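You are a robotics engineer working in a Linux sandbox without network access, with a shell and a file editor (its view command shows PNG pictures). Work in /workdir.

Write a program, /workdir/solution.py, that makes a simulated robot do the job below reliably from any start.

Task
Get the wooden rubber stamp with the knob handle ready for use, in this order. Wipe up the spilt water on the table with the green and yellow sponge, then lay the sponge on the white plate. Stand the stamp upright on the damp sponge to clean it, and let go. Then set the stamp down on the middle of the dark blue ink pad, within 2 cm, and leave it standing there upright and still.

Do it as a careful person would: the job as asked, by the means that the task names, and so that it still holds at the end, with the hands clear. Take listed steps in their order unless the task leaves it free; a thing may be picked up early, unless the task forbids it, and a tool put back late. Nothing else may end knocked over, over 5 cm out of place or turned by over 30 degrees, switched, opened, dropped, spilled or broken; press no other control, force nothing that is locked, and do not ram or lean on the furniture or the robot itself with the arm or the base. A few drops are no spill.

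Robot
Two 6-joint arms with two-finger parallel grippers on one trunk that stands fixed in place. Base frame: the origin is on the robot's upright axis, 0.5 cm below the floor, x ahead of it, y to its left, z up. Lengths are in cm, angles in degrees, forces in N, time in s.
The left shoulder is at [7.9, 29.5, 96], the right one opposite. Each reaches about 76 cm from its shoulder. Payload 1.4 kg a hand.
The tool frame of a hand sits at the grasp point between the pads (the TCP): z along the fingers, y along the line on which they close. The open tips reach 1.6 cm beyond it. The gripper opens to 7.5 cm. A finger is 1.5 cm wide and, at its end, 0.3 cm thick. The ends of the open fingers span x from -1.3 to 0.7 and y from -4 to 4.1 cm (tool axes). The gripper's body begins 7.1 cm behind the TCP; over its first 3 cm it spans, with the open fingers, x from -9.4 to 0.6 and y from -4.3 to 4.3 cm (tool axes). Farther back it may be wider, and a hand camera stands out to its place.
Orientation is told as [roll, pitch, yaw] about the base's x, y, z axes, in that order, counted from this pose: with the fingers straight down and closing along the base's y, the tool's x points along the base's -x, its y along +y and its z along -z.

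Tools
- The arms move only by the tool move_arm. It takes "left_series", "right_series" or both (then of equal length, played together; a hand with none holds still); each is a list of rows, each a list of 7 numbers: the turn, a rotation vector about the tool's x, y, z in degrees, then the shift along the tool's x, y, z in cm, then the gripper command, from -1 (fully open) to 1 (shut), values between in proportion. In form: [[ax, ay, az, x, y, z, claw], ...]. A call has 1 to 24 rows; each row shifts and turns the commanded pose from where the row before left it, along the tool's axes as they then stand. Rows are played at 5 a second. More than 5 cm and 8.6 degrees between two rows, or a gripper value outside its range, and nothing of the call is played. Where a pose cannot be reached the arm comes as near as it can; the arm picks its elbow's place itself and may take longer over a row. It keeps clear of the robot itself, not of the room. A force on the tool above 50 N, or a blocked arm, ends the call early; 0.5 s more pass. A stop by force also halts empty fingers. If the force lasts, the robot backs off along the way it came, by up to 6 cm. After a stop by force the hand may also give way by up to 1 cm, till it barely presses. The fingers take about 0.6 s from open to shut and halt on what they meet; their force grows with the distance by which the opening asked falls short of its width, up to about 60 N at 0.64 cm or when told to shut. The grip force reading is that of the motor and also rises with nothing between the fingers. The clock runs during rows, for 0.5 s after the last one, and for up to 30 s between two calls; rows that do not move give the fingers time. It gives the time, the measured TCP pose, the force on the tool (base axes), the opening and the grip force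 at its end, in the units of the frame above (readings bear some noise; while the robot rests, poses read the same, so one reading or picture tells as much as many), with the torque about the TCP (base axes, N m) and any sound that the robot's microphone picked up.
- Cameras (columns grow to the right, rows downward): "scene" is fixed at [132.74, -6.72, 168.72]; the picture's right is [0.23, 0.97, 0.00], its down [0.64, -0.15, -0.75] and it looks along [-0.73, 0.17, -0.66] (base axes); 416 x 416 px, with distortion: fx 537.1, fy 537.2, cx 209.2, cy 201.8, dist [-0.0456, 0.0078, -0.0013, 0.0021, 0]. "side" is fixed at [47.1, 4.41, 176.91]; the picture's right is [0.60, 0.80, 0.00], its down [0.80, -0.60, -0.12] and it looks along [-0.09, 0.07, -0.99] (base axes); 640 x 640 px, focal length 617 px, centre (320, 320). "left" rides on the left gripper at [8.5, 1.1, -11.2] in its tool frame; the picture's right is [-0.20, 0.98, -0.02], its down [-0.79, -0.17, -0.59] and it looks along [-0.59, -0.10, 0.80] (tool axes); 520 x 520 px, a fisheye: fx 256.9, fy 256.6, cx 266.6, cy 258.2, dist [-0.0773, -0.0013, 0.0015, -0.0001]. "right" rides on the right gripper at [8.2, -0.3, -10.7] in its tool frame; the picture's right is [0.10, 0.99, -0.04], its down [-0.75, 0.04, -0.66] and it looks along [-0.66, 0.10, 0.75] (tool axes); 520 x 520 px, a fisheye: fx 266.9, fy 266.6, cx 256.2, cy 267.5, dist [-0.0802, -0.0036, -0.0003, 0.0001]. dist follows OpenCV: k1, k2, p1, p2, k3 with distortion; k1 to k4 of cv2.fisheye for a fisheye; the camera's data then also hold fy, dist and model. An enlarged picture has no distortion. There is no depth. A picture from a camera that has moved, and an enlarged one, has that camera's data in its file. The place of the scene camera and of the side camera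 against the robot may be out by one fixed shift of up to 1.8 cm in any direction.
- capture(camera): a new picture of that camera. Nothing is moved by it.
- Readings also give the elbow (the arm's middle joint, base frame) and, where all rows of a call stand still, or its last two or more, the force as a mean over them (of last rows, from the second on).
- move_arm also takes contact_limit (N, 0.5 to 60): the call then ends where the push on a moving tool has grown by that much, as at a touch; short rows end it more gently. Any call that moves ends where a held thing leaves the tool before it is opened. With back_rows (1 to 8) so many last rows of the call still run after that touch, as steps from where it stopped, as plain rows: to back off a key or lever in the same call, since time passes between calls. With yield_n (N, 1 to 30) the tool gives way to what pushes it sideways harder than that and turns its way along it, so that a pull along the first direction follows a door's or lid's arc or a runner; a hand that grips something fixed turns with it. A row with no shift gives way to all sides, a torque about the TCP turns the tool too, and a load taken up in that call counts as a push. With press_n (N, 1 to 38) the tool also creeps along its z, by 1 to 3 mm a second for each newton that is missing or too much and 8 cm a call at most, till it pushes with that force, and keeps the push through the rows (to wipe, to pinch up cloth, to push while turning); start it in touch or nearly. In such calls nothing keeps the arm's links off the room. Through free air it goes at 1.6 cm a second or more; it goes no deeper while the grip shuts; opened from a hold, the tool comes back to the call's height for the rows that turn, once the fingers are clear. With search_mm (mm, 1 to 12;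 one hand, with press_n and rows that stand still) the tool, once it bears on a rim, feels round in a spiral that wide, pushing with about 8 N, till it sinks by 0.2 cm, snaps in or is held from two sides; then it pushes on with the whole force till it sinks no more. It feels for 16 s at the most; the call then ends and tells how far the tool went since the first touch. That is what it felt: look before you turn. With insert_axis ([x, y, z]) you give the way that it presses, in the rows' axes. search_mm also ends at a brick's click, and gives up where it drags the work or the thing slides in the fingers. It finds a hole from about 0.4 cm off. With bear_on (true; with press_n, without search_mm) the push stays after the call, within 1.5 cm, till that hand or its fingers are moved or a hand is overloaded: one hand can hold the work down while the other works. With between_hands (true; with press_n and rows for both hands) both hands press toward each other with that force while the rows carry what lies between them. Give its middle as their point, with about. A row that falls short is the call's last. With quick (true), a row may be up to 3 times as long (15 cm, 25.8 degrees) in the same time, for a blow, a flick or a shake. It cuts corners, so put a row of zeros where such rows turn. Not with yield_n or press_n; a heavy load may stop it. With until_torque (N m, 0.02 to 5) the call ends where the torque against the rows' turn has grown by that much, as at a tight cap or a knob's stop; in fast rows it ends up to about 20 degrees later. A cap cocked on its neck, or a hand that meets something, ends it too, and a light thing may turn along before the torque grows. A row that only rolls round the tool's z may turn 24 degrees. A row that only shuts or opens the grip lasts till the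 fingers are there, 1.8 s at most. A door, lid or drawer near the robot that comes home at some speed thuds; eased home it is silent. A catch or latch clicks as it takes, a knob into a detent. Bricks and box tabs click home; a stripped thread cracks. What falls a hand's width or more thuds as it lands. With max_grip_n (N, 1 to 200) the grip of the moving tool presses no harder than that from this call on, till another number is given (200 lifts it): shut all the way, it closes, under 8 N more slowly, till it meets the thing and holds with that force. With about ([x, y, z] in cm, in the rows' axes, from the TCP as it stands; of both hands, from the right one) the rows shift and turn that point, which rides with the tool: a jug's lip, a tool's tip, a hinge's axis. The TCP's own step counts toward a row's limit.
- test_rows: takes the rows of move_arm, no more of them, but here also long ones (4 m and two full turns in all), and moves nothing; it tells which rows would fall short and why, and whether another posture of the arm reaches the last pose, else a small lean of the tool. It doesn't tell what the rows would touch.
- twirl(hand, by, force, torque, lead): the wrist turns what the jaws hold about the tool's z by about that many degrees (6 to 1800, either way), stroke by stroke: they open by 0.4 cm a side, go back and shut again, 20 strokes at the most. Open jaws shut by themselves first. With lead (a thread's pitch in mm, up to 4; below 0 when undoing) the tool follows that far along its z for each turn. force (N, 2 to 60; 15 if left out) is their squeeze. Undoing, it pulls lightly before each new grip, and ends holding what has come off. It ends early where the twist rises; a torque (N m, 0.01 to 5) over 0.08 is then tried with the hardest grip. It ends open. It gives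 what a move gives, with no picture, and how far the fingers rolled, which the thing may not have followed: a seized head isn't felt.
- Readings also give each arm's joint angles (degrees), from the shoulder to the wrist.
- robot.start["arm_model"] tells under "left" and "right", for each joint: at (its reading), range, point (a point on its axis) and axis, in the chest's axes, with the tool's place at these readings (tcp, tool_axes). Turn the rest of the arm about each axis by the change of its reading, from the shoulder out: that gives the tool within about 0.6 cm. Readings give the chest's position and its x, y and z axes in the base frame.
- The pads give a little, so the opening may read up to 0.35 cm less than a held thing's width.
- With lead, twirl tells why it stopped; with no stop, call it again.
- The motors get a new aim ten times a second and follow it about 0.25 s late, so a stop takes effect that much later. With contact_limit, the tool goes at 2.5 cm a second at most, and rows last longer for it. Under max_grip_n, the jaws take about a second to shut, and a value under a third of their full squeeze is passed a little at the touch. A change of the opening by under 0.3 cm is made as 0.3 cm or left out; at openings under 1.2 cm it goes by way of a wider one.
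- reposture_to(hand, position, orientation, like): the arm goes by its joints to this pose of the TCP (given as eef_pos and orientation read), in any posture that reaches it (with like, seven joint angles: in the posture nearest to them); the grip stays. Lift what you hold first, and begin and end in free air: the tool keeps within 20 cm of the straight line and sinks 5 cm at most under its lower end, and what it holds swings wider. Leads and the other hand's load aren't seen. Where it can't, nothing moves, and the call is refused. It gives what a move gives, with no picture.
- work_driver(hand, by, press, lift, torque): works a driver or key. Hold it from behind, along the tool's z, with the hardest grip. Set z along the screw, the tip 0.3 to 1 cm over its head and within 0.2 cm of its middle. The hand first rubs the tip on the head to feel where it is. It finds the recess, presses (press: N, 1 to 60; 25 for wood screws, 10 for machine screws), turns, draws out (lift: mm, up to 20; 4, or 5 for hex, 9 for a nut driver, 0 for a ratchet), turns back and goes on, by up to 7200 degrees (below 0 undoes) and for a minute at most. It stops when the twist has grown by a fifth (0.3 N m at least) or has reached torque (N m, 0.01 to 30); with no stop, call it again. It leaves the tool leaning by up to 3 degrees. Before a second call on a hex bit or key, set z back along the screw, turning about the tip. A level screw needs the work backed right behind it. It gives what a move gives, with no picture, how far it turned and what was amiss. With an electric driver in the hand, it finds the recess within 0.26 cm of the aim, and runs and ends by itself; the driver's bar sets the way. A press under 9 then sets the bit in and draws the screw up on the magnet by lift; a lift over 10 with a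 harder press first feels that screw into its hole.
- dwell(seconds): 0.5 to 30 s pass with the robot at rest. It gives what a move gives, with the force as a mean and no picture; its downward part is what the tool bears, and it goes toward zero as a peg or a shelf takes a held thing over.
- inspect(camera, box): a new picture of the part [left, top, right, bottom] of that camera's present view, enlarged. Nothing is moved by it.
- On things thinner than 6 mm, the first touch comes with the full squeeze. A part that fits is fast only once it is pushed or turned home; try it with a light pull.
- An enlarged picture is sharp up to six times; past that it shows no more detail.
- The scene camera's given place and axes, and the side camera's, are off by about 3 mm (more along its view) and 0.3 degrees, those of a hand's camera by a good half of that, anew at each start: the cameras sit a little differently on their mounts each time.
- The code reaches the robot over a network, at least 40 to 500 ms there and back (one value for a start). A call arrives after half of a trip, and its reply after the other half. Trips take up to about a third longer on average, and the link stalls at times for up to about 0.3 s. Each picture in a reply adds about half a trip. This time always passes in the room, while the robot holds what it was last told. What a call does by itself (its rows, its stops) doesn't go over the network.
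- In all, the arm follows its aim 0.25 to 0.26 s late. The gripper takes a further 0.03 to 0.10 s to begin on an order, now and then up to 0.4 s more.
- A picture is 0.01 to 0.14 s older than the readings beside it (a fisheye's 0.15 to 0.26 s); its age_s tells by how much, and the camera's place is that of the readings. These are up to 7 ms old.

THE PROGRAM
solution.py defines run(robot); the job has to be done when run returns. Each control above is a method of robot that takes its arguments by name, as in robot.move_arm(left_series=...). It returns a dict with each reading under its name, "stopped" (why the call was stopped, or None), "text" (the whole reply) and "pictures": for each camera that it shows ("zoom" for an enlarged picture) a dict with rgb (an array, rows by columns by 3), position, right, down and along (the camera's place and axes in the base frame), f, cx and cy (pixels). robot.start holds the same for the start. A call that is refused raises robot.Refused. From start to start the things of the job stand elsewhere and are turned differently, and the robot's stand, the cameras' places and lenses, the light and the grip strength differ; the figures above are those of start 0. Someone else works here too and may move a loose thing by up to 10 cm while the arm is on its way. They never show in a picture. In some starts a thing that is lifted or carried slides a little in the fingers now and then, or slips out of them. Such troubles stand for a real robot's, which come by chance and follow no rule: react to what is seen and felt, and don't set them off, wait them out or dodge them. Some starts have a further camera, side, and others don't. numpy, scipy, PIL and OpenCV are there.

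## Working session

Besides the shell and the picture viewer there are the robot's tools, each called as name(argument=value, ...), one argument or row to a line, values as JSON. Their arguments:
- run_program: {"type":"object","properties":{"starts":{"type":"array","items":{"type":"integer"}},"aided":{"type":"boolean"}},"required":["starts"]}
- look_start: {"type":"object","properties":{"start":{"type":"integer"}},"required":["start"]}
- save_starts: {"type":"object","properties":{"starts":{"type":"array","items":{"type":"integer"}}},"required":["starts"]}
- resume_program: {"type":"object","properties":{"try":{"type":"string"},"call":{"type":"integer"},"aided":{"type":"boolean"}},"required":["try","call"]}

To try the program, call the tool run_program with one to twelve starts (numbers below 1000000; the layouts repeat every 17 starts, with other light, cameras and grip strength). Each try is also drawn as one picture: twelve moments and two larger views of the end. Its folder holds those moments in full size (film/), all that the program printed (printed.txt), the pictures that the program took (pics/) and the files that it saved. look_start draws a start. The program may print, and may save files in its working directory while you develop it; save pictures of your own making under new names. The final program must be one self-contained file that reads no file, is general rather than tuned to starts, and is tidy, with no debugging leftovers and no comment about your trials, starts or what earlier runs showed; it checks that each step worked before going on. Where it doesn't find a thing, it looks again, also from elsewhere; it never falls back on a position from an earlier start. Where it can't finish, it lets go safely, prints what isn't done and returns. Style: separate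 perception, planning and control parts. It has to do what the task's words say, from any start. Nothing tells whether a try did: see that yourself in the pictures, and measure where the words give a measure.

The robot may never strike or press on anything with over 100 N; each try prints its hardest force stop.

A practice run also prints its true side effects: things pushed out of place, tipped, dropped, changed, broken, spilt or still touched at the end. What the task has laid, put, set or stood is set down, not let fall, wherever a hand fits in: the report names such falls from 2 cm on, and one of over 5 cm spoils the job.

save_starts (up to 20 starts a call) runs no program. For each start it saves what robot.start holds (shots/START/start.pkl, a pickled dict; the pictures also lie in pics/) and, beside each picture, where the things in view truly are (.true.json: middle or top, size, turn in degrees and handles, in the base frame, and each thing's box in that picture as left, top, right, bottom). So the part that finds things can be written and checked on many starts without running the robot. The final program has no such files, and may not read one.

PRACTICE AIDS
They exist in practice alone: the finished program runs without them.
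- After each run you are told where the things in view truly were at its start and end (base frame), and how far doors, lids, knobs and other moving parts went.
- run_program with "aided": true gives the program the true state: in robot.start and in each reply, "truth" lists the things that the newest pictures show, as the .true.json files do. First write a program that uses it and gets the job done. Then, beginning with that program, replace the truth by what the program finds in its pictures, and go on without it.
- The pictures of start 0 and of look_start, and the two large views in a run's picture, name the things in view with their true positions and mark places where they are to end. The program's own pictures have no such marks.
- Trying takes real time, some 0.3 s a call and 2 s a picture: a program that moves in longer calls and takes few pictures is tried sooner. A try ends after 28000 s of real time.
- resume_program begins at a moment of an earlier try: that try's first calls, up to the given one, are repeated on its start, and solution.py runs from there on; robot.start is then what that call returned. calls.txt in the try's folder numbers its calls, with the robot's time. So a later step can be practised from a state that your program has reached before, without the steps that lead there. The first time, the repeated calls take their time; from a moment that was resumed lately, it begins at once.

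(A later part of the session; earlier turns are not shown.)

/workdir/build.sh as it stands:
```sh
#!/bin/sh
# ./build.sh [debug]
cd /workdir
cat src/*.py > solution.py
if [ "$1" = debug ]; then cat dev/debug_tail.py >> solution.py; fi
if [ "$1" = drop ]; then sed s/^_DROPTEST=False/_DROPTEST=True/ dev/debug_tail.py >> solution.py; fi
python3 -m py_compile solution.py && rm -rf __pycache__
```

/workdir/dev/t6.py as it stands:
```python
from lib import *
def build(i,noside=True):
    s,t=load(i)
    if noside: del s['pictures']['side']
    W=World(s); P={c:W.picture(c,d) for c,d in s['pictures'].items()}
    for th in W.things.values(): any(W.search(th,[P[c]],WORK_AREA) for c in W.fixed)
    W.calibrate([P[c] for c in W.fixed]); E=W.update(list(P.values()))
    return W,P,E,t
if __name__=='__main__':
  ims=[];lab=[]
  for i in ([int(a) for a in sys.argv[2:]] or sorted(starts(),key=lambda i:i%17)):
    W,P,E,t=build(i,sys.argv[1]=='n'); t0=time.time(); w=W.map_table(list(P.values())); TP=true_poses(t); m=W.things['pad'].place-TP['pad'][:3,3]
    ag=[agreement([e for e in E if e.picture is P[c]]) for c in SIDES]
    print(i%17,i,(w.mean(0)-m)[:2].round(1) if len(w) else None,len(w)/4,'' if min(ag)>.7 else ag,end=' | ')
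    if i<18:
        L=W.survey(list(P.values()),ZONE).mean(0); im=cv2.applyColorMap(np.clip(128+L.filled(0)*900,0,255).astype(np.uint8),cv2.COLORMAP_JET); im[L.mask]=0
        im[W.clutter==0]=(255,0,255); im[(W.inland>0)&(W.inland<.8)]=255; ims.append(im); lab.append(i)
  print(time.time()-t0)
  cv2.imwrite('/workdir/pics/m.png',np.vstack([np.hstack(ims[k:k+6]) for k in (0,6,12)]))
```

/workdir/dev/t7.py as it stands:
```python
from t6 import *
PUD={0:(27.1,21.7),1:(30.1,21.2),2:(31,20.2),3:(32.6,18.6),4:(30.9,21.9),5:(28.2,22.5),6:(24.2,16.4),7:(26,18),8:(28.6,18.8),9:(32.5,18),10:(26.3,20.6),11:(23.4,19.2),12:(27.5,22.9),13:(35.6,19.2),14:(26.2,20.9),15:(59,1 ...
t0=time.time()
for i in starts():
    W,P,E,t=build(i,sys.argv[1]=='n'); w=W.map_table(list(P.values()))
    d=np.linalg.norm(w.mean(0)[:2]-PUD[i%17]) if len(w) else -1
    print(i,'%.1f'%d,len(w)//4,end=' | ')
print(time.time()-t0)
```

```bash
cd /workdir && cat src/40_control.py
```

```text
# ----------------------------------------------------------------------------
# Control: one arm
# ----------------------------------------------------------------------------

MAX_ROWS = 24
GRIP_WIDTH = {"sponge": 5.0, "stamp": 0.0}


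def claw(width):
    return 1 - 2 * width / OPEN


class Hand:
    """Moves one arm and its gripper to true poses."""

    def __init__(self, robot, world, arm):
        self.robot, self.world, self.arm = robot, world, arm
        self.planner = Planner(world, arm)
        self.aim, self.width = arm.read_pose, OPEN  # as last commanded

    @property
    def pose(self):
        return self.arm.hand.pose

    @property
    def lag(self):
        """How far the tool has stayed above its command."""
        return self.arm.read_pose[2, 3] - self.aim[2, 3]

    @property
    def load(self):
        return next((t for t in self.world.things.values() if t.parent is self.arm.hand), None)

    @property
    def feels_load(self):
        return self.arm.opening > 0.8 and self.arm.squeeze > 1.5

    def aimed_angles(self):
        return self.arm.kinematics.solve(self.aim[None], 0)[0][0]

    def rows(self, aims):
        """The rows that lead from the present command through these."""
        steps = [inverse(a) @ b for a, b in zip([self.aim, *aims], aims)]
        return [[*turn_vector(step[:3, :3]), *step[:3, 3], claw(self.width)] for step in steps]

    def series(self, rows):
        return {f"{self.arm.side}_series": np.array(rows).tolist()}

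    def send(self, rows):
        """Plays the rows; tells whether they ran to their end.

        A soft thing can be reported lost while the fingers still hold it, which is no mishap.
        """
        reply = self.robot.move_arm(**self.series(rows))
        self.world.take_readings(reply)
        for row in rows:
            self.aim = self.aim @ frame(row[3:6], turn(row[:3]))
        short = "out of reach" in reply["text"] or gap(self.aim, self.arm.read_pose)[0] > 8
        if reply["stopped"] or short:
            self.aim = self.arm.read_pose
            if "left the tool" not in (reply["stopped"] or ""):
                raise Mishap(reply["stopped"] or f"the {self.arm.side} hand has fallen short")
        if self.load and self.width < OPEN and not self.feels_load:
            raise Mishap(f"the {self.load.name} has slipped")
        return not reply["stopped"]

    def play(self, angles):
        """Moves through these joint angles, one set to a row."""
        ahead = list(self.arm.kinematics.forward(angles)[0])
        while ahead:
            aims = [self.aim]
            for aim in ahead:
                aims += between(aims[-1], aim, 4.5, 8)
            rows = self.rows(aims[1:])
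            if all(self.send(rows[k:k + MAX_ROWS]) for k in range(0, len(rows), MAX_ROWS)):
                return
            ahead = ahead[np.argmin([sum(gap(aim, self.aim)) for aim in ahead]) + 1:]

    def follow(self, path, pace):
        """Moves along the poses at up to pace cm a row; each call starts and ends gently."""
        path = [self.pose, *path]
        times = np.cumsum([0] + [max(gap(a, b) / np.array([pace, 2.8 * pace])) + 1e-6
                                 for a, b in zip(path, path[1:])])
        angles = self.arm.solve(path)[0]
        fading = np.maximum(1 - times / min(times[-1], 2), 0)
        angles += np.outer(fading, self.aimed_angles() - angles[0])
        halts = np.linspace(0, times[-1], int(times[-1] / (MAX_ROWS - 4)) + 2)
        for begin, end in zip(halts, halts[1:]):
            ramp = np.minimum(np.arange(int(end - begin) + 3) + 1, 3)
            speed = np.minimum(ramp, ramp[::-1])
            marks = begin + (end - begin) * np.cumsum(speed) / speed.sum()
            self.play(np.column_stack([np.interp(marks, times, joint) for joint in angles.T]))

    def move(self, goal, pace=1.2):
        """Moves straight toward the goal, as far as the arm can."""
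        path = np.array([self.pose] + between(self.pose, goal, 1, 3))
        spare = self.planner.spare(path)
        self.follow(path[np.minimum.accumulate(spare) >= min(0, spare[0])], pace)

    def travel(self, goal):
        """Takes the best route that the robot, too, finds within its reach."""
        for path in self.planner.routes(goal, self.load):
            samples = path[np.linspace(0, len(path) - 1, MAX_ROWS + 1)[1:].astype(int)]
            aims = self.arm.kinematics.forward(self.arm.solve(samples)[0])[0]
            if "fall short" not in self.robot.test_rows(**self.series(self.rows(aims)))["text"]:
                self.follow(path, 1.8 if self.load else 2.8)
                return
        raise NoWay(f"the {self.arm.side} hand has no clear path")

    def creep(self, goal, tolerance=0.25):
        """Closes in on a goal nearby, making up for the joints' friction."""
        wanted = self.arm.solve([goal])[0][0]
        for _ in range(6):
            distance, swing = gap(self.pose, goal)
            if distance < tolerance and swing < 2.5:
                return
            if gap(self.aim, self.arm.read_pose)[0] > 2.5:
                break
            shares = np.linspace(0, 0.9, int(max(distance / 0.5, swing / 3)) + 3)[1:]
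            self.play(self.aimed_angles() + np.outer(shares, wanted - self.arm.angles))
        if gap(self.pose, goal)[0] > 0.7:
            raise Mishap(f"the {self.arm.side} hand is held up")

    def raise_aim(self, height):
        count = int(abs(height)) + 2
        self.send([[0, 0, 0, *self.aim[2, :3] * height / count, claw(self.width)]] * count)

    def lower(self, height):
        """Goes straight down till the load bears, as is expected with the tool at that height."""
        for _ in range(20):
            before = self.pose[2, 3]
            step = np.clip(before - height, 0.3, 0.8)
            self.raise_aim(-step)
            above, stalled = self.pose[2, 3] - height, before - self.pose[2, 3] < 0.4 * step
            if above < -0.5 or (stalled and (above < 0.3 and self.lag > 0.3 or self.lag > 1.5)):
                return

    def grip(self, width):
        """Brings the fingers slowly to that opening."""
        self.width = width
        for count in (7, 3, 3, 3, 3, 3):
            widths = np.linspace(np.clip(self.arm.opening, 0, OPEN), width, count)[1:]
            with suppress(Mishap):
                if self.send([[0] * 6 + [claw(w)] for w in widths]):
                    return
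        raise Mishap(f"the {self.arm.side} fingers are held up")

    def park(self):
        rest = lookout(self.arm)
        if gap(self.pose, rest)[0] > 4:
            self.travel(rest)


# ----------------------------------------------------------------------------
# Control: the job
# ----------------------------------------------------------------------------

TRIES = 10  # rounds that a step may take
LEEWAY = {"plate": 2.5, "sponge": 2.2, "pad": 1.4}  # how far from the middle a thing may rest


class Job:
    """The steps of the job. Each makes one try, and tells whether it has seen its work done."""

    def __init__(self, robot):
        self.robot = robot
        self.world = World(robot.start)
        self.plate, self.pad, self.sponge, self.stamp = self.world.things.values()
        self.hands = [Hand(robot, self.world, arm) for arm in self.world.arms.values()]
        self.planners = [hand.planner for hand in self.hands]
        self.puddle = self.water = np.zeros((0, 3))

    # Looking

    def capture(self, name):
        return self.world.picture(name, self.robot.capture(camera=name)["pictures"][name])

    def enlarge(self, name, picture, points):
        """Enlarged pictures round those of the points that the picture covers."""
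        size, zooms = np.array(picture.rgb.shape[1::-1]), []
        for point in points:
            if picture.covers(picture.pixels(point)):
                half = min(12 * picture.density(point), size.min() / 2 - 1)
                pixel = np.clip(picture.pixels(point), half, size - 1 - half)
                box = np.r_[pixel - half, pixel + half].astype(int).tolist()
                data = self.robot.inspect(camera=name, box=box)["pictures"]["zoom"]
                zooms.append(self.world.picture(name, data, picture.wood))
        return zooms

    def look(self, hands, *points):
        """Updates the world from the fixed cameras, enlarged at the points, and these hands'."""
        pictures = []
        for name in self.world.fixed:
            picture = self.capture(name)
            pictures += [picture] + self.enlarge(name, picture, points)
        pictures += [self.capture(hand.arm.side) for hand in hands]
        self.world.update(pictures)
        return pictures

    def views(self, *areas):
        """Looks from one place after another, for as long as the caller asks for more.

        The areas, which are arrays of points, get a closer look first.
        """
        middles = [area.mean(0) for area in areas]
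        yield self.look(self.hands, *middles)
        for hand, area in product(sorted(self.hands, key=lambda hand: not hand.load), areas):
            with suppress(NoWay):
                hand.travel(hand.planner.viewpoint(area, hand.load))
                yield self.look(self.hands, *middles)
                self.clear()
        for hand in self.hands:
            if hand.load:
                self.carry(hand, None)
                yield self.look(self.hands, *middles)
        for hand in self.hands:
            for heading, reach in () if hand.load else ((20, 34), (50, 25)):
                with suppress(NoWay):
                    hand.travel(lookout(hand.arm, heading, reach))
                    yield self.look(self.hands, *middles)
            self.clear()

    def find(self, *things):
        """Parks the empty hands and makes sure of where the things are."""
        self.clear()
        views = self.views(*(apply(t.pose, t.points) for t in things if not (t.sure or t.parent)))
        while missing := [t.name for t in things if not (t.sure or t.parent)]:
            if next(views, None) is None:
                raise Trouble(f"I can't find the {' or the '.join(missing)}")
        self.clear()

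    def watch(self, hand):
        """Looks how the load sits in the hand."""
        self.look([hand], hand.load.centre)
        if not hand.load.sure:
            raise Mishap(f"I can't see how the {hand.load.name} sits in the fingers")

    # Handling

    def clear(self):
        for hand in self.hands:
            if not hand.load:
                hand.park()

    def take(self, thing, support, work=(0, 0)):
        """Gives the hand that holds the thing, picking it up first if need be.

        work tells, for each hand and grip, the cost of what is to be done on the way.
        """
        for hand in self.hands:
            if hand.load is thing:
                return hand
            if hand.load:
                self.put_aside(hand)
        stops, planned = Stops(self.planners, thing, support), thing.pose
        plans = [(*hand.planner.grasp(thing, stops, costs), hand)
                 for hand, costs in zip(self.hands, work)]
        cost, grip, hand = min(plans, key=lambda plan: plan[0])
        if not np.isfinite(cost):
            raise Mishap(f"no hand can take the {thing.name} to its place")
        for go, distance in ((hand.travel, 7), (hand.move, 3.2)):
            go(backed_off(thing.pose @ grip, distance))
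            self.look([hand], thing.centre)
            shift, swing = gap(thing.pose, planned)
            if not thing.sure or shift > 1.5 or swing > 15:
                raise Mishap(f"the {thing.name} isn't where it was")
        if thing.fallen:
            hand.grip(NARROW)
        for distance, tolerance in ((2.8, 0.25), (1.2, 0.35), (0, 0.22)):
            hand.creep(backed_off(thing.pose @ grip, distance), tolerance)
        hand.grip(GRIP_WIDTH[thing.name])
        self.world.hold(thing, hand.arm, inverse(hand.pose) @ thing.pose)
        if not hand.feels_load:
            raise Mishap(f"the fingers have missed the {thing.name}")
        self.lift(hand)
        self.watch(hand)
        return hand

    def lift(self, hand):
        """Raises the load clear of what it stood on."""
        thing = hand.load
        for _ in range(3):
            ground = self.world.ground(thing.name, apply(thing.pose, thing.points))
            lack = ground + HOVER + droop(thing) - thing.lowest
            if lack < 1:
                return
            hand.raise_aim(lack + max(hand.lag + 1, 0))

    def carry(self, hand, support):
        """Brings the load over its next stop; gives that, and whether it is on the support."""
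        thing, grip = hand.load, inverse(hand.load.local)
        stops = Stops(self.planners, thing, support)
        (cost,) = hand.planner.placing(thing, grip[None], stops)
        if not np.isfinite(cost.min()):
            self.put_aside(hand, here=support is None)
            raise Mishap(f"the {thing.name} can't be brought on as it was held")
        goal = stops.poses[cost.argmin()]
        hand.travel(shifted(goal @ grip, (HOVER + droop(thing)) * UP))
        return goal, cost.argmin() < stops.on_support

    def set_down(self, hand, support):
        """Sets the load down on the support, or on the table on its way there."""
        thing = hand.load
        goal, arrived = self.carry(hand, support)
        before = support.top if arrived else None
        self.watch(hand)
        if arrived:
            if not support.sure or np.linalg.norm(support.top - before) > 1.5:
                raise Mishap(f"the {support.name} isn't where it was")
            goal = shifted(goal, support.top - before)
        if gap(thing.pose, goal)[1] > 12:
            raise Mishap(f"the {thing.name} has turned in the fingers")
        tool = goal @ inverse(thing.local)
        hand.move(shifted(tool, 1.2 * UP))
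        hand.creep(shifted(tool, 0.8 * UP), 0.35)
        hand.lower(tool[2, 3])
        self.watch(hand)
        if arrived and not (support.sure and thing.rests_on(support.top, LEEWAY[support.name])):
            raise Mishap(f"the {thing.name} doesn't sit well on the {support.name}")
        self.let_go(hand)
        hand.park()

    def put_aside(self, hand, here=False):
        """Sets the load down on a free part of the table, or else by feel right where it is."""
        with suppress(Mishap):
            if not here:
                self.set_down(hand, None)
        if hand.load:
            hand.lower(self.world.table + 2.2)
            self.let_go(hand)

    def let_go(self, hand):
        """Opens the fingers and draws them clear."""
        if hand.lag > 0.8:
            hand.raise_aim(hand.lag - 0.3)
        if hand.load:
            hand.grip(OPEN)
            self.world.release(hand.load)
        if hand.pose[2, 3] < self.world.table + 16:
            hand.move(backed_off(hand.pose, 7))
        if hand.width < OPEN:
            hand.grip(OPEN)

    def recover(self):
        """Gets into the clear after a mishap, keeping what is still held, and looks round."""
        self.world.take_readings(self.robot.dwell(seconds=0.5))
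        for hand in self.hands:
            if hand.load and hand.feels_load:
                self.lift(hand)
            else:
                self.let_go(hand)
        self.look(self.hands, *(hand.load.centre for hand in self.hands if hand.load))
        for hand in self.hands:
            if hand.load and not hand.load.sure:
                self.put_aside(hand)

    def give_up(self):
        """Sets down what is held and parks the arms."""
        for hand in self.hands:
            with suppress(Trouble, self.robot.Refused):
                if hand.load:
                    self.put_aside(hand)
            with suppress(Trouble, self.robot.Refused):
                self.let_go(hand)
                hand.park()

    # Steps

    def persist(self, step):
        """Repeats the step till it has worked."""
        mishap = None
        for _ in range(TRIES):
            try:
                if mishap:
                    self.recover()
                mishap = None
                if step():
                    return
            except Mishap as error:
                mishap = error
                print(f"Trying again: {mishap}")
        raise Trouble(mishap or "it didn't work out in several tries")

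    def take_bearings(self):
        """Measures the table's height and the hands' true poses before anything moves."""
        world = self.world
        pictures = {name: self.capture(name) for name in world.cameras}
        for thing in world.things.values():
            any(world.search(thing, [pictures[name]], WORK_AREA) for name in world.fixed)
        if not world.standing():
            self.clear()
            return False
        places = [thing.centre for thing in world.standing()]
        world.calibrate([picture for name in world.fixed
                         for picture in [pictures[name]] + self.enlarge(name, pictures[name], places)])
        world.update(list(pictures.values()))
        return True

    def survey(self):
        self.clear()
        for pictures in self.views():
            self.puddle = self.water = self.world.map_table(pictures)
            if len(self.puddle) and all(thing.sure for thing in self.world.things.values()):
                return True
        missing = [thing.name for thing in self.world.things.values() if not thing.sure]
        raise Trouble(f"I can't find the {' or the '.join(missing) or 'water'}")

    def wipe(self):
        self.find(self.sponge, self.plate)
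        grips, _ = grasps(self.sponge, stances(self.sponge)[0])
        work = np.array([[planner.strokes(self.sponge, grip, self.water)[0] for grip in grips]
                         for planner in self.planners])
        if not np.isfinite(work.min()):
            self.make_room()
            return False
        hand = self.take(self.sponge, self.plate, np.minimum(work, work.min() + 3 * RELAY_COST))
        cost, ends = hand.planner.strokes(self.sponge, inverse(self.sponge.local), self.water)
        if not np.isfinite(cost):
            self.set_down(hand, None)
            return False
        hand.travel(shifted(ends[0] @ inverse(self.sponge.local), HOVER * UP))
        self.watch(hand)
        if gap(self.sponge.pose, ends[0])[1] > 12:
            raise Mishap("the sponge has turned in the fingers")
        near, far = ends @ inverse(self.sponge.local)
        for goal in (near, far, near, far, near):
            hand.move(pressing(hand.arm, goal), 1.0)
        self.lift(hand)
        self.watch(hand)
        self.carry(hand, self.plate)
        return self.table_is_dry()

    def make_room(self):
        """Sets the stamp aside, if it is what keeps the sponge from the water."""
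        if np.linalg.norm(self.stamp.place - self.water.mean(0)) > 20:
            raise Mishap("no hand can get the sponge to the water")
        self.find(self.stamp)
        self.put_aside(self.take(self.stamp, None))

    def table_is_dry(self):
        """Looks for water that is left. A speck that has outlasted a wipe of its own is none."""
        shown = np.zeros(len(self.puddle), bool)
        for pictures in self.views(self.puddle):
            left, in_view = self.world.water_left(pictures, self.puddle)
            shown |= in_view
            stain = self.water is not self.puddle and len(self.water) / 2 < len(left) < 40
            if len(left) > 8 and not stain:
                self.water = left
                return False
            if shown.mean() > 0.95:
                break
        if shown.mean() < 0.5:
            raise Trouble("I can't see whether the table is dry")
        return True

    def bring(self, thing, support):
        self.find(thing, support)
        if thing.parent is None and thing.rests_on(support.top, LEEWAY[support.name]):
            return True
        self.set_down(self.take(thing, support), support)
        return False

    def check(self):
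        """Sees that everything still holds a moment later, with the hands clear."""
        self.robot.dwell(seconds=1)
        self.look(self.hands, self.stamp.centre)
        return self.bring(self.sponge, self.plate) and self.bring(self.stamp, self.pad)


def run(robot):
    job = Job(robot)
    steps = {
        "measure the table": job.take_bearings,
        "find the things and the water": job.survey,
        "wipe up the water": job.wipe,
        "lay the sponge on the plate": lambda: job.bring(job.sponge, job.plate),
        "stand the stamp on the sponge": lambda: job.bring(job.stamp, job.sponge),
        "stand the stamp on the ink pad": lambda: job.bring(job.stamp, job.pad),
        "check the result": job.check,
    }
    for index, step in enumerate(steps.values()):
        try:
            job.persist(step)
        except (Trouble, robot.Refused) as trouble:
            job.give_up()
            print(f"Stopped: {trouble}. Not done: {', '.join(list(steps)[index:])}.")
            return
    print("Done: the table is dry, the sponge is on the plate and the stamp stands on the ink pad.")
```

```bash
cd /workdir && cat dev/debug_tail.py && cat dev/sim.py && cat dev/scan.py
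```

```text
# ---- DEBUG TAIL (development only) ----
import pickle, time, traceback, sys
np.set_printoptions(precision=2, suppress=True, linewidth=200)
_DROPTEST=False
_NAMES={'sponge':'sponge','plate':'side plate','pad':'ink pad','stamp':'rubber stamp'}
class _Spy:
    def __init__(s, robot):
        s.r=robot; s.Refused=robot.Refused; s.start=dict(robot.start); s.truth={}; s.clock=0
        NOSIDE=int(robot.start['pictures']['scene']['rgb'].sum())%2; print('NOSIDE',NOSIDE)
        if NOSIDE: s.start['pictures']={k:v for k,v in s.start['pictures'].items() if k!='side'}
        s.log=[('start',{},s.strip(s.start))]
    def drop(s,kw):
        f=sys._getframe(2); hd=f.f_locals['self']; st=[]
        while f: st.append(f.f_code.co_name); f=f.f_back
        if not hd.load or 'travel' not in st: return
        if 'rng' not in s.__dict__:
            s.rng=np.random.default_rng(int(s.r.start['pictures']['scene']['rgb'].sum())); s.due={'sponge':s.rng.integers(2,60),'stamp':s.rng.integers(3,50)}
        rows=list(kw.values())[0]; n=hd.load.name; k=s.due[n]; s.due[n]-=len(rows)
        if 0<=k<len(rows):
            k=max(0,min(k,len(rows)-4)); print('DROPTEST',n,'row',k,'of',len(rows))
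            for r in rows[k:k+3]: r[6]=claw(7.2 if n=='sponge' else 3.8)
    def strip(s,rep):
        for o in rep.get('truth') or []: s.truth[o['name']]=o
        d=dict(rep); d['pictures']={k:{a:b for a,b in v.items() if a!='rgb'} for k,v in (rep.get('pictures') or {}).items()}
        return d
    def __getattr__(s,name):
        def call(**kw):
            if name=='move_arm' and _DROPTEST: s.drop(kw)
            rep=getattr(s.r,name)(**kw); s.log.append((name,kw,s.strip(rep)))
            if name=='move_arm':
                h='left' if 'left_series' in kw else 'right'
                f=sys._getframe(2); st=[]
                while f and f.f_code.co_name not in('run',): st.append(f.f_code.co_name); f=f.f_back
                hd=sys._getframe(1).f_locals['self']; aim=hd.aim
                for r in kw[h+'_series']: aim=aim@frame(r[3:6],turn(r[:3]))
                print(f"{len(s.log)-1} t{rep['clock']:.0f} {h[0]} {'>'.join(x for x in st[::-1] if x not in ('follow','persist','bring','play','<lambda>','_spy_look'))} n{len(kw[h+'_series'])} p{np.array(rep[h+'_eef_pos'])} e{np.array(rep[h+'_eef_pos'])-aim[:3,3]} T{180-tilt_of(aim):.0f} F{rep.get(h+'_mean force',rep[h+'_force'])} o{rep[h+'_opening']} g{rep[h+'_finger_force']}", rep['stopped'] or '', *[f'{k}:{v}' for k,v in rep.items() if 'sound' in k or 'hear' in k or 'reach' in k or 'leant' in k])
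            if name=='test_rows' and 'short' in rep['text']: print('Trying TEST',rep['text'])
            return rep
        return call
_look=Job.look
def _spy_look(self,hands,*a,**k):
    t0=time.process_time(); out=_look(self,hands,*a,**k); W=self.world; tr=self.robot.truth
    def mid(t): return apply(t.pose,UP*t.points[:,2].max()/2*t.scale)
    if tr and not hasattr(self,'_off'): self._off=np.median([mid(t)-tr[_NAMES[n]]['centre'] for n,t in W.things.items() if t.known and _NAMES[n] in tr],0); print('offset',self._off,'table',W.table-self._off[2],tr['ink pad']['foot_top_z'],np.array([t.scale for t in W.things.values()]))
    line=[]
    for n,t in W.things.items():
        if not t.known: line.append(n+' ???'); continue
        E=W.fit(out,[t],[],(0.3,)); s=f"{n[:3]}{'*' if t.parent else ''}{'' if t.sure else ' UNSEEN'} {agreement(E):.2f}"
        o=tr.get(_NAMES[n]); d=mid(t)-(self._off+o['centre'] if o else 0)
        last=getattr(t,'_last',None); t._last=mid(t)
        if t.parent or last is None or np.linalg.norm(last-mid(t))>0.3 or (o and np.linalg.norm(d)>0.3): s+=f" {d.round(1)} z{apply(t.pose,t.points)[:,2].min()-W.table:.1f} tilt {tilt_of(t.pose):.0f}/{o.get('tilt','') if o else ''}"
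        line.append(s)
    print(f"   look {len(self.robot.log)-1}:",' | '.join(line),f'cpu {time.process_time()-t0:.1f}')
    return out
Job.look=_spy_look
def _fool(job,t,p):
    # belief error standing in for someone moving the thing while the arm is on its way
    if not _DROPTEST or t is None or t.parent: return
    if not hasattr(job,'_rng'): job._rng=np.random.default_rng(int(job.robot.r.start['pictures']['scene']['rgb'].sum())+1); job._done=set()
    if t.name in job._done: return
    job._done.add(t.name); W=job.world
    if job._rng.random()>p: return
    rad=np.linalg.norm(t.points[:,:2],axis=1).max()
    for _ in range(200):
        d=turn([0,0,job._rng.uniform(0,360)])@[job._rng.uniform(2,10),0,0]; c=t.place+d
        if job.planners[0].room(c,t)>rad+2 and min(np.linalg.norm((c-a.kinematics.base)[:2]) for a in W.arms.values())<62 and c[0]>27:
            W.stand(t,level(c,yaw_of(t.pose)+job._rng.uniform(-30,30))); print('DROPTEST move',t.name,d); return
_take=Job.take; _sd=Job.set_down
def _spy_take(self,thing,*a): _fool(self,thing,.7); return _take(self,thing,*a)
def _spy_sd(self,hand,support): _fool(self,support,.7); return _sd(self,hand,support)
Job.take=_spy_take; Job.set_down=_spy_sd
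_wl=World.water_left
def _spy_wl(self,p,w):
    o=_wl(self,p,w); print('   water left',len(o[0]),'shown',o[1].mean(),'puddle',w.mean(0),len(w)/4); return o
World.water_left=_spy_wl
_run=run
def run(robot):
    import contextlib
    with open('debug.txt','w') as f, contextlib.redirect_stdout(f):
        spy=_Spy(robot)
        try: _run(spy)
        except Exception: traceback.print_exc(file=sys.stdout)
        finally: pickle.dump(spy.log,open('log.pkl','wb'))
    L=open('debug.txt').read().splitlines()
    print(*[l[:110] for l in L[:-1] if l.startswith(('Trying','NOSIDE'))],L[-1][:4 if L[-1].startswith('Done') else 110],sep=' | ')
"""python3 sim.py MODE SEED [starts]; MODE plain|move|slip"""
from t6 import *
import os, lib, io, contextlib, traceback
class Fake:
    class Refused(Exception): pass
    def __init__(s,start,mode,rng): s.start=start; s.mode=mode; s.rng=rng; s.ev=[]; s.calls=0; s.rows=0; s.minroom=9; s.top=0
    def attach(s,job):
        s.job=job; W=s.W=job.world; s.aim={h:a.read_pose for h,a in W.arms.items()}; s.open={h:7.5 for h in SIDES}; s.T={n:t.pose for n,t in W.things.items()}; s.held={h:None for h in SIDES}
        s.travels=0; s.when=s.rng.integers(1,8); s.slipcount=s.rng.integers(10,200)
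    def dwell(s,seconds): return s.last
    def test_rows(s,**kw): return {'text':''}
    def true(s,h):
        a=s.W.arms[h]; q,sp=a.kinematics.solve(s.aim[h][None],0); return a.pose_at(q[0]),q[0],sp[0]
    def move_arm(s,**kw):
        (k,rows),=kw.items(); h=k.split('_')[0]; assert 0<len(rows)<=24; s.calls+=1; W=s.W; stopped=None
        hand=[x for x in s.job.hands if x.arm.side==h][0]
        for r in rows:
            assert np.linalg.norm(r[:3])<8.6 and np.linalg.norm(r[3:6])<5 and -1<=r[6]<=1,r
            s.rows+=1; s.aim[h]=s.aim[h]@frame(r[3:6],turn(r[:3])); P,q,sp=s.true(h); w=(1-r[6])*3.75
            sp=hand.planner.spare(P[None])[0]; s.minspare=min(getattr(s,'minspare',99),sp)
            if sp<-1.5: s.ev.append(f'LIMIT{sp:.0f}')
            if not s.held[h]:
                for n,wd,pt in (('sponge',6.4,1.6),('stamp',3,6)):
                    if w<wd<=s.open[h] and np.linalg.norm(apply(s.T[n],UP*pt)-P[:3,3])<2: s.held[h]=(n,inverse(P)@s.T[n],wd); s.ev.append(f'{h[0]}+{n[:3]}{180-tilt_of(P):.0f}')
            s.open[h]=w; s.block=0
            if s.held[h]:
                n,L,wd=s.held[h]; t=W.things[n]; T=P@L; low=apply(T,t.points)[:,2].min(); g=W.ground(n,apply(T,t.middle)); s.block=max(g-low,0); s.T[n]=shifted(T,s.block*UP); s.top=max(s.top,low-g)
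                if n=='stamp': s.open[h]=max(w,2.8)
                s.slipcount-=1
                if w>wd:
                    s.held[h]=None; s.ev.append(f'-{180-tilt_of(P):.0f}@{g-W.table:.1f}'+(f'FALL{low-g:.1f}' if low-g>.5 else ''))
                elif s.mode=='slip' and s.slipcount<0 and low-g>1.5 and g==W.table and hand.planner.room(apply(T,t.middle)*[1,1,0]+UP*g,t)>5:
                    s.slipcount=1e9; s.held[h]=None; ax=turn([0,0,s.rng.uniform(0,360)])@turn(STANCES[n][s.rng.integers(len(STANCES[n]))]); s.open[h]=w
                    s.T[n]=frame([*(apply(T,t.middle)-ax@t.middle)[:2],g-(t.points@ax[2]).min()],ax); s.ev.append(f'slip{tilt_of(s.T[n]):.0f}{s.T[n][:2,3].round()}'); stopped='left the tool'; break
            rm=hand.planner.room(apply(P,hand_skin(hand.arm,s.open[h]))[lib_body(hand,s.open[h])]).min(); s.minroom=min(s.minroom,rm)
            if rm<0.8 and os.environ.get('V'):
                pts=apply(P,hand_skin(hand.arm,s.open[h])); r_=hand.planner.room(pts); f=sys._getframe(); st=[]
                while f: st.append(f.f_code.co_name); f=f.f_back
                print(h,st[5:8],round(rm,1),P[:3,3],pts[r_.argmin()],hand_skin(hand.arm,s.open[h])[r_.argmin()],[n for n,t in W.things.items() if hand.planner.room(pts,t).min()>r_.min()])
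        rep={'stopped':stopped,'text':''}
        for x in SIDES:
            A=shifted(s.aim[x],s.block*UP*(x==h)); q=W.arms[x].kinematics.solve(A[None],0)[0][0]
            rep.update({x+'_eef_pos':A[:3,3],x+'_orientation':Rotation.from_matrix(A[:3,:3]@FINGERS_DOWN).as_euler('xyz',degrees=True),x+'_joint angles':np.insert(q,2,0),x+'_opening':s.open[x],x+'_finger_force':5.0*bool(s.held[x])})
        s.last=rep; return rep
    def disturb(s,name):
        W=s.W; t=W.things[name]; p=s.job.planners[0]; rad=np.linalg.norm(t.points[:,:2],axis=1).max()
        if t.lowest>W.table+.3 or (name=='plate' and W.things['sponge'].rests_on(t.top,4)): return
        for _ in range(200):
            d=turn([0,0,s.rng.uniform(0,360)])@[s.rng.uniform(6,10),0,0]; c=t.place+d
            if p.room(c,t)>rad+1 and ZONE.read(W.clutter,c)>rad and np.linalg.norm(s.job.puddle-c,axis=1).min()>rad: s.T[name]=shifted(s.T[name],d); s.ev.append(f'move {name}{c[:2].round()}'); return
def lib_body(hand,o): return hand_skin(hand.arm,o)[:,2]<-3
def one(i,mode,seed):
    W,P,E,t=build(i,False); water=W.map_table(list(P.values())); R=Fake(load(i)[0],mode,np.random.default_rng(seed*1000+i))
    class J(lib.__dict__.setdefault('Job0',lib.Job)):
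        def __init__(s,robot):
            W0=lib.World; lib.World=lambda st:W; super().__init__(robot); lib.World=W0; R.attach(s)
        def take_bearings(s): return True
        def survey(s):
            s.clear(); s.puddle=s.water=water
            if mode=='move':
                for n in W.things: R.disturb(n); s.look([])
            return True
        def table_is_dry(s): return True
        def look(s,hands,*p):
            for n,t in W.things.items():
                if t.parent: t.reset(inverse(t.parent.pose)@R.T[n],parent=t.parent)
                else: W.stand(t,R.T[n])
                t.sure=True
            return [1]
    lib.Job=J; t0=time.time(); out=io.StringIO()
    with contextlib.redirect_stdout(out): lib.run(R)
    o=out.getvalue().replace('Trying again: ','').strip().split('\n'); o[-1]='ok' if o[-1].startswith('Done') else o[-1].split('Not done')[0].upper()
    print(i,' '.join(dict.fromkeys(R.ev) if len(R.ev)>20 else R.ev),f'| room {R.minroom:.1f} spare {R.minspare:.0f} top {R.top:.0f} calls {R.calls} cpu {time.time()-t0:.0f} |','; '.join(dict.fromkeys(o)),flush=True)
if __name__=='__main__':
    for i in ([int(a) for a in sys.argv[3:]] or range(17)): one(i,sys.argv[1],int(sys.argv[2]))
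import re,glob,sys,numpy as np
for f in sorted(glob.glob(f'/workdir/runs/{sys.argv[1]}*/debug.txt')):
    last={}; ev=[]; cpu=0; T=open(f).read()
    for l in T.splitlines():
        m=re.match(r'\s+look (\d+): (.*) cpu ([\d.]+)',l)
        if 'water left' in l: w=l.split(); ev.append(f'W{w[2]}/{float(w[4]):.2f}')
        if l.startswith('DROPTEST'): ev.append('DROP')
        if '>grip' in l and 'take>' in l and (not ev or ev[-1]!='+'+l.split()[2]): ev.append('+'+l.split()[2])
        if 'let_go>grip' in l and ev[-1]!='-': ev.append('-')
        if not m: continue
        cpu+=float(m[3])
        for p in m[2].split(' | '):
            n=p[:3]; held='*' in p
            if 'UNSEEN' in p or '???' in p: ev.append(f'{n}{"*"*held}?{m[1]}')
            v=re.search(r'\[(.*?)\] z(\S+) tilt (\d+)',p)
            if v:
                x=np.array(v[1].split(),float)
                if n in last and not held and np.linalg.norm(x-last[n])>1: ev.append(f'{n}MOVED{np.linalg.norm(x-last[n]):.1f}@{m[1]}')
                if int(v[3])>7: ev.append(f'{n}{"*"*held}tilt{v[3]}@{m[1]}')
                last[n]=x
    print(f.split('/')[3],T[7],f'lookcpu {cpu:.0f} stops {T.count("left the tool")}',' '.join(ev))
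```

```bash
cd /workdir && ./build.sh && cd dev && ls && cat lib.py | head -20 && (export OMP_NUM_THREADS=1; timeout 550 python3 sim.py plain 1 > /tmp/plain.txt 2>&1 & timeout 550 python3 sim.py slip 2 > /tmp/slip.txt 2>&1; wait; cut -c1-260 /tmp/plain.txt /tmp/slip.txt)
```

```text
cam.py
col.py
debug_tail.py
ed.py
grip.py
lib.py
m1.py
mont.py
probe2.py
replay.py
rl.py
scan.py
sim.py
t1.py
t10.py
t11.py
t12.py
t13.py
t14.py
t15.py
t16.py
t17.py
t18.py
t19.py
t2.py
t20.py
t21.py
t22.py
t23.py
t24.py
t3.py
t4.py
t5.py
t6.py
t7.py
t8.py
t9.py
import pickle, json, glob, os, sys, time
for _f in sorted(glob.glob('/workdir/src/*.py')): exec(compile(open(_f).read(),_f,'exec'))
from mont import mont
np.set_printoptions(precision=2,suppress=True,linewidth=170)
NAMES={'sponge':'sponge','plate':'side plate','pad':'ink pad','stamp':'rubber stamp'}
def starts(): return sorted(int(d) for d in os.listdir('/workdir/shots'))
def load(i):
    s=pickle.load(open(f'/workdir/shots/{i}/start.pkl','rb')); t={}
    for f in glob.glob(f'/workdir/shots/{i}/pics/*.true.json'):
        for o in json.load(open(f))['things']: t.setdefault(o['name'],o)
    return s,t
def true_poses(t):
    z=t['ink pad']['foot_top_z'][0]; out={}
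    for n,k in NAMES.items():
        o=t[k]
        if n=='sponge':
            c=np.array(o['corners'])[:,:2]; a=c[1]-c[0]+c[2]-c[3]; b=c[2]-c[1]+c[3]-c[0]; d=a if np.linalg.norm(a)>np.linalg.norm(b) else b; yaw=np.degrees(np.arctan2(d[1],d[0]))
        else: yaw=o['yaw']
        out[n]=level([*o['centre'][:2],z],yaw)
    return out
0 l+spo45 -45@0.6 l+sta50 -50@3.8 l+sta50 -50@1.4 | room 1.2 spare 4 top 5 calls 59 cpu 9 | ok
1 r+spo28 -28@0.6 r+sta55 -55@3.8 l+sta65 -65@1.4 | room 1.0 spare 5 top 5 calls 63 cpu 10 | ok
2 r+spo28 -28@0.6 l+sta20 -20@0.0 r+sta30 -30@3.8 l+sta65 -65@1.4 | room 0.8 spare 4 top 5 calls 76 cpu 12 | ok
3 r+spo28 -28@0.6 l+sta60 -60@3.8 l+sta60 -60@1.4 | room 1.4 spare 12 top 5 calls 63 cpu 10 | ok
4 l+spo0 -0@0.0 r+spo28 -28@0.6 l+sta20 -20@0.0 r+sta30 -30@3.8 r+sta60 -60@1.4 | room 0.8 spare 9 top 5 calls 91 cpu 12 | ok
5 r+spo28 -28@0.6 l+sta60 -60@3.8 l+sta60 -60@1.4 | room 1.3 spare 9 top 5 calls 62 cpu 9 | ok
6 l+spo0 -0@0.0 r+spo10 -10@0.6 r+sta50 -50@3.8 r+sta45 -45@1.4 | room 1.2 spare 7 top 5 calls 76 cpu 11 | ok
7 l+spo0 -0@0.0 r+spo10 -10@0.6 r+sta10 -10@3.8 l+sta50 -50@1.4 | room 0.3 spare 5 top 5 calls 77 cpu 12 | ok
8 l+spo0 -0@0.0 r+spo10 -10@0.6 l+sta45 -45@3.8 r+sta45 -45@1.4 | room 1.2 spare 11 top 5 calls 75 cpu 12 | ok
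9 r+spo28 -28@0.6 r+sta60 -60@3.8 r+sta65 -65@1.4 | room 1.3 spare 3 top 5 calls 63 cpu 10 | ok
10 r+spo40 -40@0.6 r+sta38 -38@3.8 l+sta55 -55@1.4 | room 1.1 spare 4 top 5 calls 62 cpu 10 | ok
11 l+spo0 -0@0.0 r+spo20 -20@0.6 r+sta38 -38@3.8 r+sta38 -38@1.4 | room 1.2 spare 3 top 5 calls 75 cpu 11 | ok
12 r+spo28 -28@0.6 l+sta55 -55@3.8 l+sta55 -55@1.4 | room 1.3 spare 6 top 5 calls 63 cpu 10 | ok
13 r+spo40 -40@0.6 r+sta60 -60@3.8 r+sta50 -50@1.4 | room 1.2 spare 5 top 5 calls 61 cpu 10 | ok
14 r+spo35 -35@0.6 r+sta38 -38@3.8 l+sta55 -55@1.4 | room 1.1 spare 8 top 5 calls 60 cpu 9 | ok
15 l+spo28 -28@0.0 r+spo12 -12@0.6 r+sta55 -55@0.0 r+sta10 -10@3.8 r+sta10 -10@1.4 | room 1.1 spare 9 top 5 calls 90 cpu 13 | ok
16 r+spo28 -28@0.6 l+sta38 -38@3.8 l+sta45 -45@1.4 | room 0.9 spare 9 top 5 calls 59 cpu 9 | ok
0 l+spo45 -45@0.6 l+sta50 slip0[50.  8.] l+sta50 -50@3.8 l+sta50 -50@1.4 | room 1.2 spare 4 top 5 calls 69 cpu 10 | the stamp has slipped; ok
1 r+spo28 slip0[39. 10.] r+spo28 -28@0.6 r+sta55 -55@3.8 l+sta65 -65@1.4 | room 1.0 spare 5 top 5 calls 81 cpu 13 | the sponge has slipped; ok
2 r+spo28 -28@0.6 l+sta20 -20@0.0 r+sta30 slip105[42.  0.] r+sta30 -75@3.8 l+sta65 -65@1.4 | room 0.9 spare 4 top 5 calls 88 cpu 20 | the stamp has slipped; ok
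3 r+spo28 slip180[27. 19.] r+spo35 -35@0.6 l+sta60 -60@3.8 l+sta60 -60@1.4 | room 1.4 spare 5 top 5 calls 80 cpu 13 | the sponge has slipped; ok
4 l+spo0 -0@0.0 r+spo28 slip180[43.  4.] r+spo28 -28@0.6 l+sta20 -20@0.0 r+sta30 -30@3.8 r+sta60 -60@1.4 | room 0.8 spare 9 top 5 calls 102 cpu 14 | the sponge has slipped; ok
5 r+spo28 -28@0.6 l+sta60 slip105[53.  6.] l+sta30 -30@0.0 r+sta30 -75@3.8 l+sta60 -60@1.4 | room 0.4 spare 9 top 5 calls 90 cpu 26 | the stamp has slipped; ok
6 l+spo0 -0@0.0 r+spo10 -10@0.6 r+sta50 slip0[44. 11.] r+sta30 -30@3.8 r+sta45 -45@1.4 | room 1.0 spare 7 top 5 calls 87 cpu 13 | the stamp has slipped; ok
7 l+spo0 -0@0.0 r+spo10 -10@0.6 r+sta10 slip90[29.  6.] l+sta30 -60@3.8 l+sta50 -50@1.4 | room 0.3 spare 5 top 5 calls 90 cpu 21 | the stamp has slipped; ok
8 l+spo0 -0@0.0 r+spo10 -10@0.6 l+sta45 slip90[45. 15.] l+sta10 -10@0.0 r+sta50 -40@3.8 r+sta45 -45@1.4 | room 1.2 spare 2 top 6 calls 104 cpu 30 | the stamp has slipped; ok
9 r+spo28 slip180[28. 21.] l+spo0 -0@0.0 r+spo20 -20@0.6 r+sta60 -60@3.8 r+sta65 -65@1.4 | room 1.3 spare 3 top 5 calls 95 cpu 15 | the sponge has slipped; ok
10 r+spo40 slip180[25. 18.] l+spo0 -0@0.0 r+spo10 -10@0.6 r+sta38 -38@3.8 l+sta55 -55@1.4 | room 1.1 spare 4 top 5 calls 94 cpu 14 | the sponge has slipped; ok
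11 l+spo0 -0@0.0 r+spo20 -20@0.6 r+sta38 slip105[51.  1.] r+sta40 -67@3.8 r+sta38 -38@1.4 | room 0.5 spare 3 top 5 calls 88 cpu 19 | the stamp has slipped; ok
12 r+spo28 slip0[33. 19.] r+spo40 -40@0.6 l+sta55 -55@3.8 l+sta55 -55@1.4 | room 1.3 spare 6 top 5 calls 80 cpu 12 | the sponge has slipped; ok
13 r+spo40 slip180[40. 16.] r+spo40 -40@0.6 r+sta60 -60@3.8 r+sta50 -50@1.4 | room 1.2 spare 5 top 5 calls 78 cpu 11 | the sponge has slipped; ok
14 r+spo35 -35@0.6 r+sta38 -38@3.8 l+sta55 slip105[54.  1.] r+sta30 -30@0.0 l+sta50 -55@1.4 | room 1.1 spare 7 top 5 calls 91 cpu 24 | the stamp has slipped; ok
15 l+spo28 slip0[41.  2.] l+spo28 -28@0.0 r+spo12 -12@0.6 r+sta55 -55@0.0 r+sta10 -10@3.8 r+sta10 -10@1.4 | room 1.1 spare 9 top 5 calls 108 cpu 15 | the sponge has slipped; ok
16 r+spo28 -28@0.6 l+sta38 -38@3.8 l+sta45 -45@1.4 | room 0.9 spare 9 top 5 calls 59 cpu 9 | ok
```

```bash
cd /workdir && ./build.sh drop && cd dev && (export OMP_NUM_THREADS=1; timeout 550 python3 sim.py move 3 > /tmp/move.txt 2>&1 & timeout 550 python3 t7.py n > /tmp/t7.txt 2>&1; wait; cut -c1-300 /tmp/move.txt; tail -5 /tmp/t7.txt | cut -c1-1500)
```

```text
0 move plate[62. 11.] move pad[50. 31.] move sponge[44. -9.] move stamp[50. -2.] l+spo40 -40@0.6 l+sta38 -38@3.8 l+sta38 -38@1.4 | room 0.9 spare 4 top 5 calls 59 cpu 8 | ok
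1 move plate[ 53. -13.] move pad[60. 28.] move sponge[44.  1.] move stamp[46. 19.] r+spo28 -28@0.6 r+sta45 -45@3.8 l+sta50 -50@1.4 | room 1.2 spare 11 top 5 calls 61 cpu 9 | ok
2 move plate[ 50. -21.] move pad[65. 14.] move sponge[36. -3.] move stamp[54. 14.] r+spo28 -28@0.6 r+sta50 -50@3.8 l+sta55 -55@1.4 | room 1.3 spare 9 top 5 calls 63 cpu 9 | ok
3 move plate[ 63. -20.] move pad[60.  5.] move sponge[35. -8.] move stamp[42. 26.] r+spo35 -35@0.6 r+sta55 -55@3.8 r+sta50 -50@1.4 | room 1.3 spare 12 top 5 calls 62 cpu 9 | ok
4 move plate[ 69. -15.] move pad[62.  0.] move sponge[49. 23.] move stamp[61. 24.] l+spo20 -20@0.0 r+spo45 -45@0.6 l+sta30 -30@0.0 r+sta45 -45@3.8 r+sta45 -45@1.4 | room 0.8 spare 9 top 5 calls 90 cpu 12 | ok
5 move plate[ 65. -16.] move pad[55.  9.] move sponge[36. -5.] move stamp[47. 31.] r+spo40 -40@0.6 l+sta10 -10@0.0 r+sta45 -45@3.8 r+sta50 -50@1.4 | room 1.0 spare 6 top 5 calls 75 cpu 11 | ok
6 move plate[ 57. -25.] move pad[57.  6.] move sponge[26.  3.] move stamp[55. 21.] l+spo0 -0@0.0 r+spo20 -20@0.6 l+sta20 -20@0.0 r+sta20 -20@3.8 r+sta45 -45@1.4 | room 0.9 spare 7 top 5 calls 90 cpu 12 | ok
7 move plate[ 55. -23.] move pad[47. 11.] move sponge[ 29. -15.] move stamp[37. 15.] r+spo28 -28@0.6 r+sta30 -30@3.8 r+sta38 -38@1.4 | room 1.0 spare 1 top 5 calls 61 cpu 9 | ok
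8 move plate[ 53. -17.] move pad[57. -1.] move sponge[32. -9.] move stamp[43. 30.] l+spo10 -10@0.0 r+spo20 -20@0.6 l+sta55 -55@3.8 r+sta38 -38@1.4 | room 1.2 spare 8 top 5 calls 76 cpu 10 | ok
9 move plate[ 57. -11.] move pad[70. 12.] move sponge[38.  3.] move stamp[52. 19.] r+spo28 -28@0.6 l+sta55 -55@3.8 l+sta55 -55@1.4 | room 1.3 spare 10 top 5 calls 58 cpu 9 | ok
10 move plate[ 48. -11.] move pad[64. 21.] move sponge[42.  5.] move stamp[50. 16.] r+spo40 -40@0.6 l+sta38 -38@3.8 l+sta38 -38@1.4 | room 0.9 spare 4 top 5 calls 60 cpu 9 | ok
11 move plate[ 49. -22.] move pad[44.  5.] move sponge[23. -1.] move stamp[38. 18.] r+spo12 -12@0.0 l+spo12 -12@0.0 r+spo10 -10@0.6 r+sta30 -30@3.8 r+sta20 -20@1.4 | room 1.1 spare 5 top 5 calls 93 cpu 13 | ok
12 move plate[57. -7.] move pad[49. 36.] move sponge[23.  1.] move stamp[38. 36.] | room 9.0 spare 14 top 0 calls 2 cpu 11 | no hand can take the sponge to its place; STOPPED: NO HAND CAN TAKE THE SPONGE TO ITS PLACE. 
13 move plate[60. -5.] move pad[62. 17.] move sponge[38. 10.] move stamp[55. 30.] r+spo35 -35@0.6 l+sta50 -50@3.8 l+sta50 -50@1.4 | room 1.2 spare 5 top 5 calls 59 cpu 8 | ok
14 move plate[ 59. -16.] move pad[60. 16.] move sponge[ 46. -10.] move stamp[45.  2.] r+spo35 -35@0.6 r+sta38 -38@3.8 l+sta65 -65@1.4 | room 1.1 spare 8 top 5 calls 60 cpu 9 | ok
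15 move plate[ 26. -11.] move pad[ 43. -20.] move sponge[50. 15.] move stamp[ 73. -15.] l+spo28 -28@0.6 r+sta55 -55@3.8 r+sta10 -10@1.4 | room 1.1 spare 6 top 5 calls 60 cpu 8 | ok
16 move plate[43. -7.] move pad[69.  9.] move sponge[43. 10.] move stamp[43. 23.] l+spo20 -20@0.6 l+sta30 -30@3.8 l+sta55 -55@1.4 | room 0.8 spare 9 top 5 calls 58 cpu 9 | ok
0 0.7 36 | 1 1.1 32 | 2 1.4 32 | 3 0.8 37 | 4 1.1 32 | 5 1.8 34 | 6 1.6 38 | 7 1.4 34 | 8 1.4 37 | 9 0.9 38 | 10 1.1 35 | 11 0.8 42 | 12 0.7 34 | 13 1.8 39 | 14 0.5 36 | 15 3.2 36 | 16 0.8 34 | 17 1.0 37 | 18 1.0 34 | 19 1.1 32 | 20 1.2 35 | 21 1.3 39 | 22 1.7 35 | 23 1.1 36 | 24 1.4 35 | 25 1.2 36 | 26 1.7 35 | 27 1.0 35 | 28 1.2 36 | 29 1.0 33 | 30 1.1 34 | 31 1.4 38 | 32 1.3 38 | 33 1.4 42 | 34 0.7 41 | 35 1.3 33 | 36 0.7 38 | 37 0.7 35 | 38 0.8 32 | 39 1.5 32 | 40 1.3 38 | 41 1.1 38 | 42 0.7 32 | 43 0.7 39 | 44 1.4 35 | 45 2.0 33 | 46 0.6 35 | 47 1.2 35 | 48 0.9 29 | 49 3.0 32 | 50 1.4 38 | 66 2.9 32 | 83 1.8 30 | 500001 1.7 35 | 500002 2.0 30 | 500003 1.0 37 | 900004 1.9 36 | 900005 1.2 37 | 900006 0.8 36 | 900007 1.1 34 | 85.64453220367432
```

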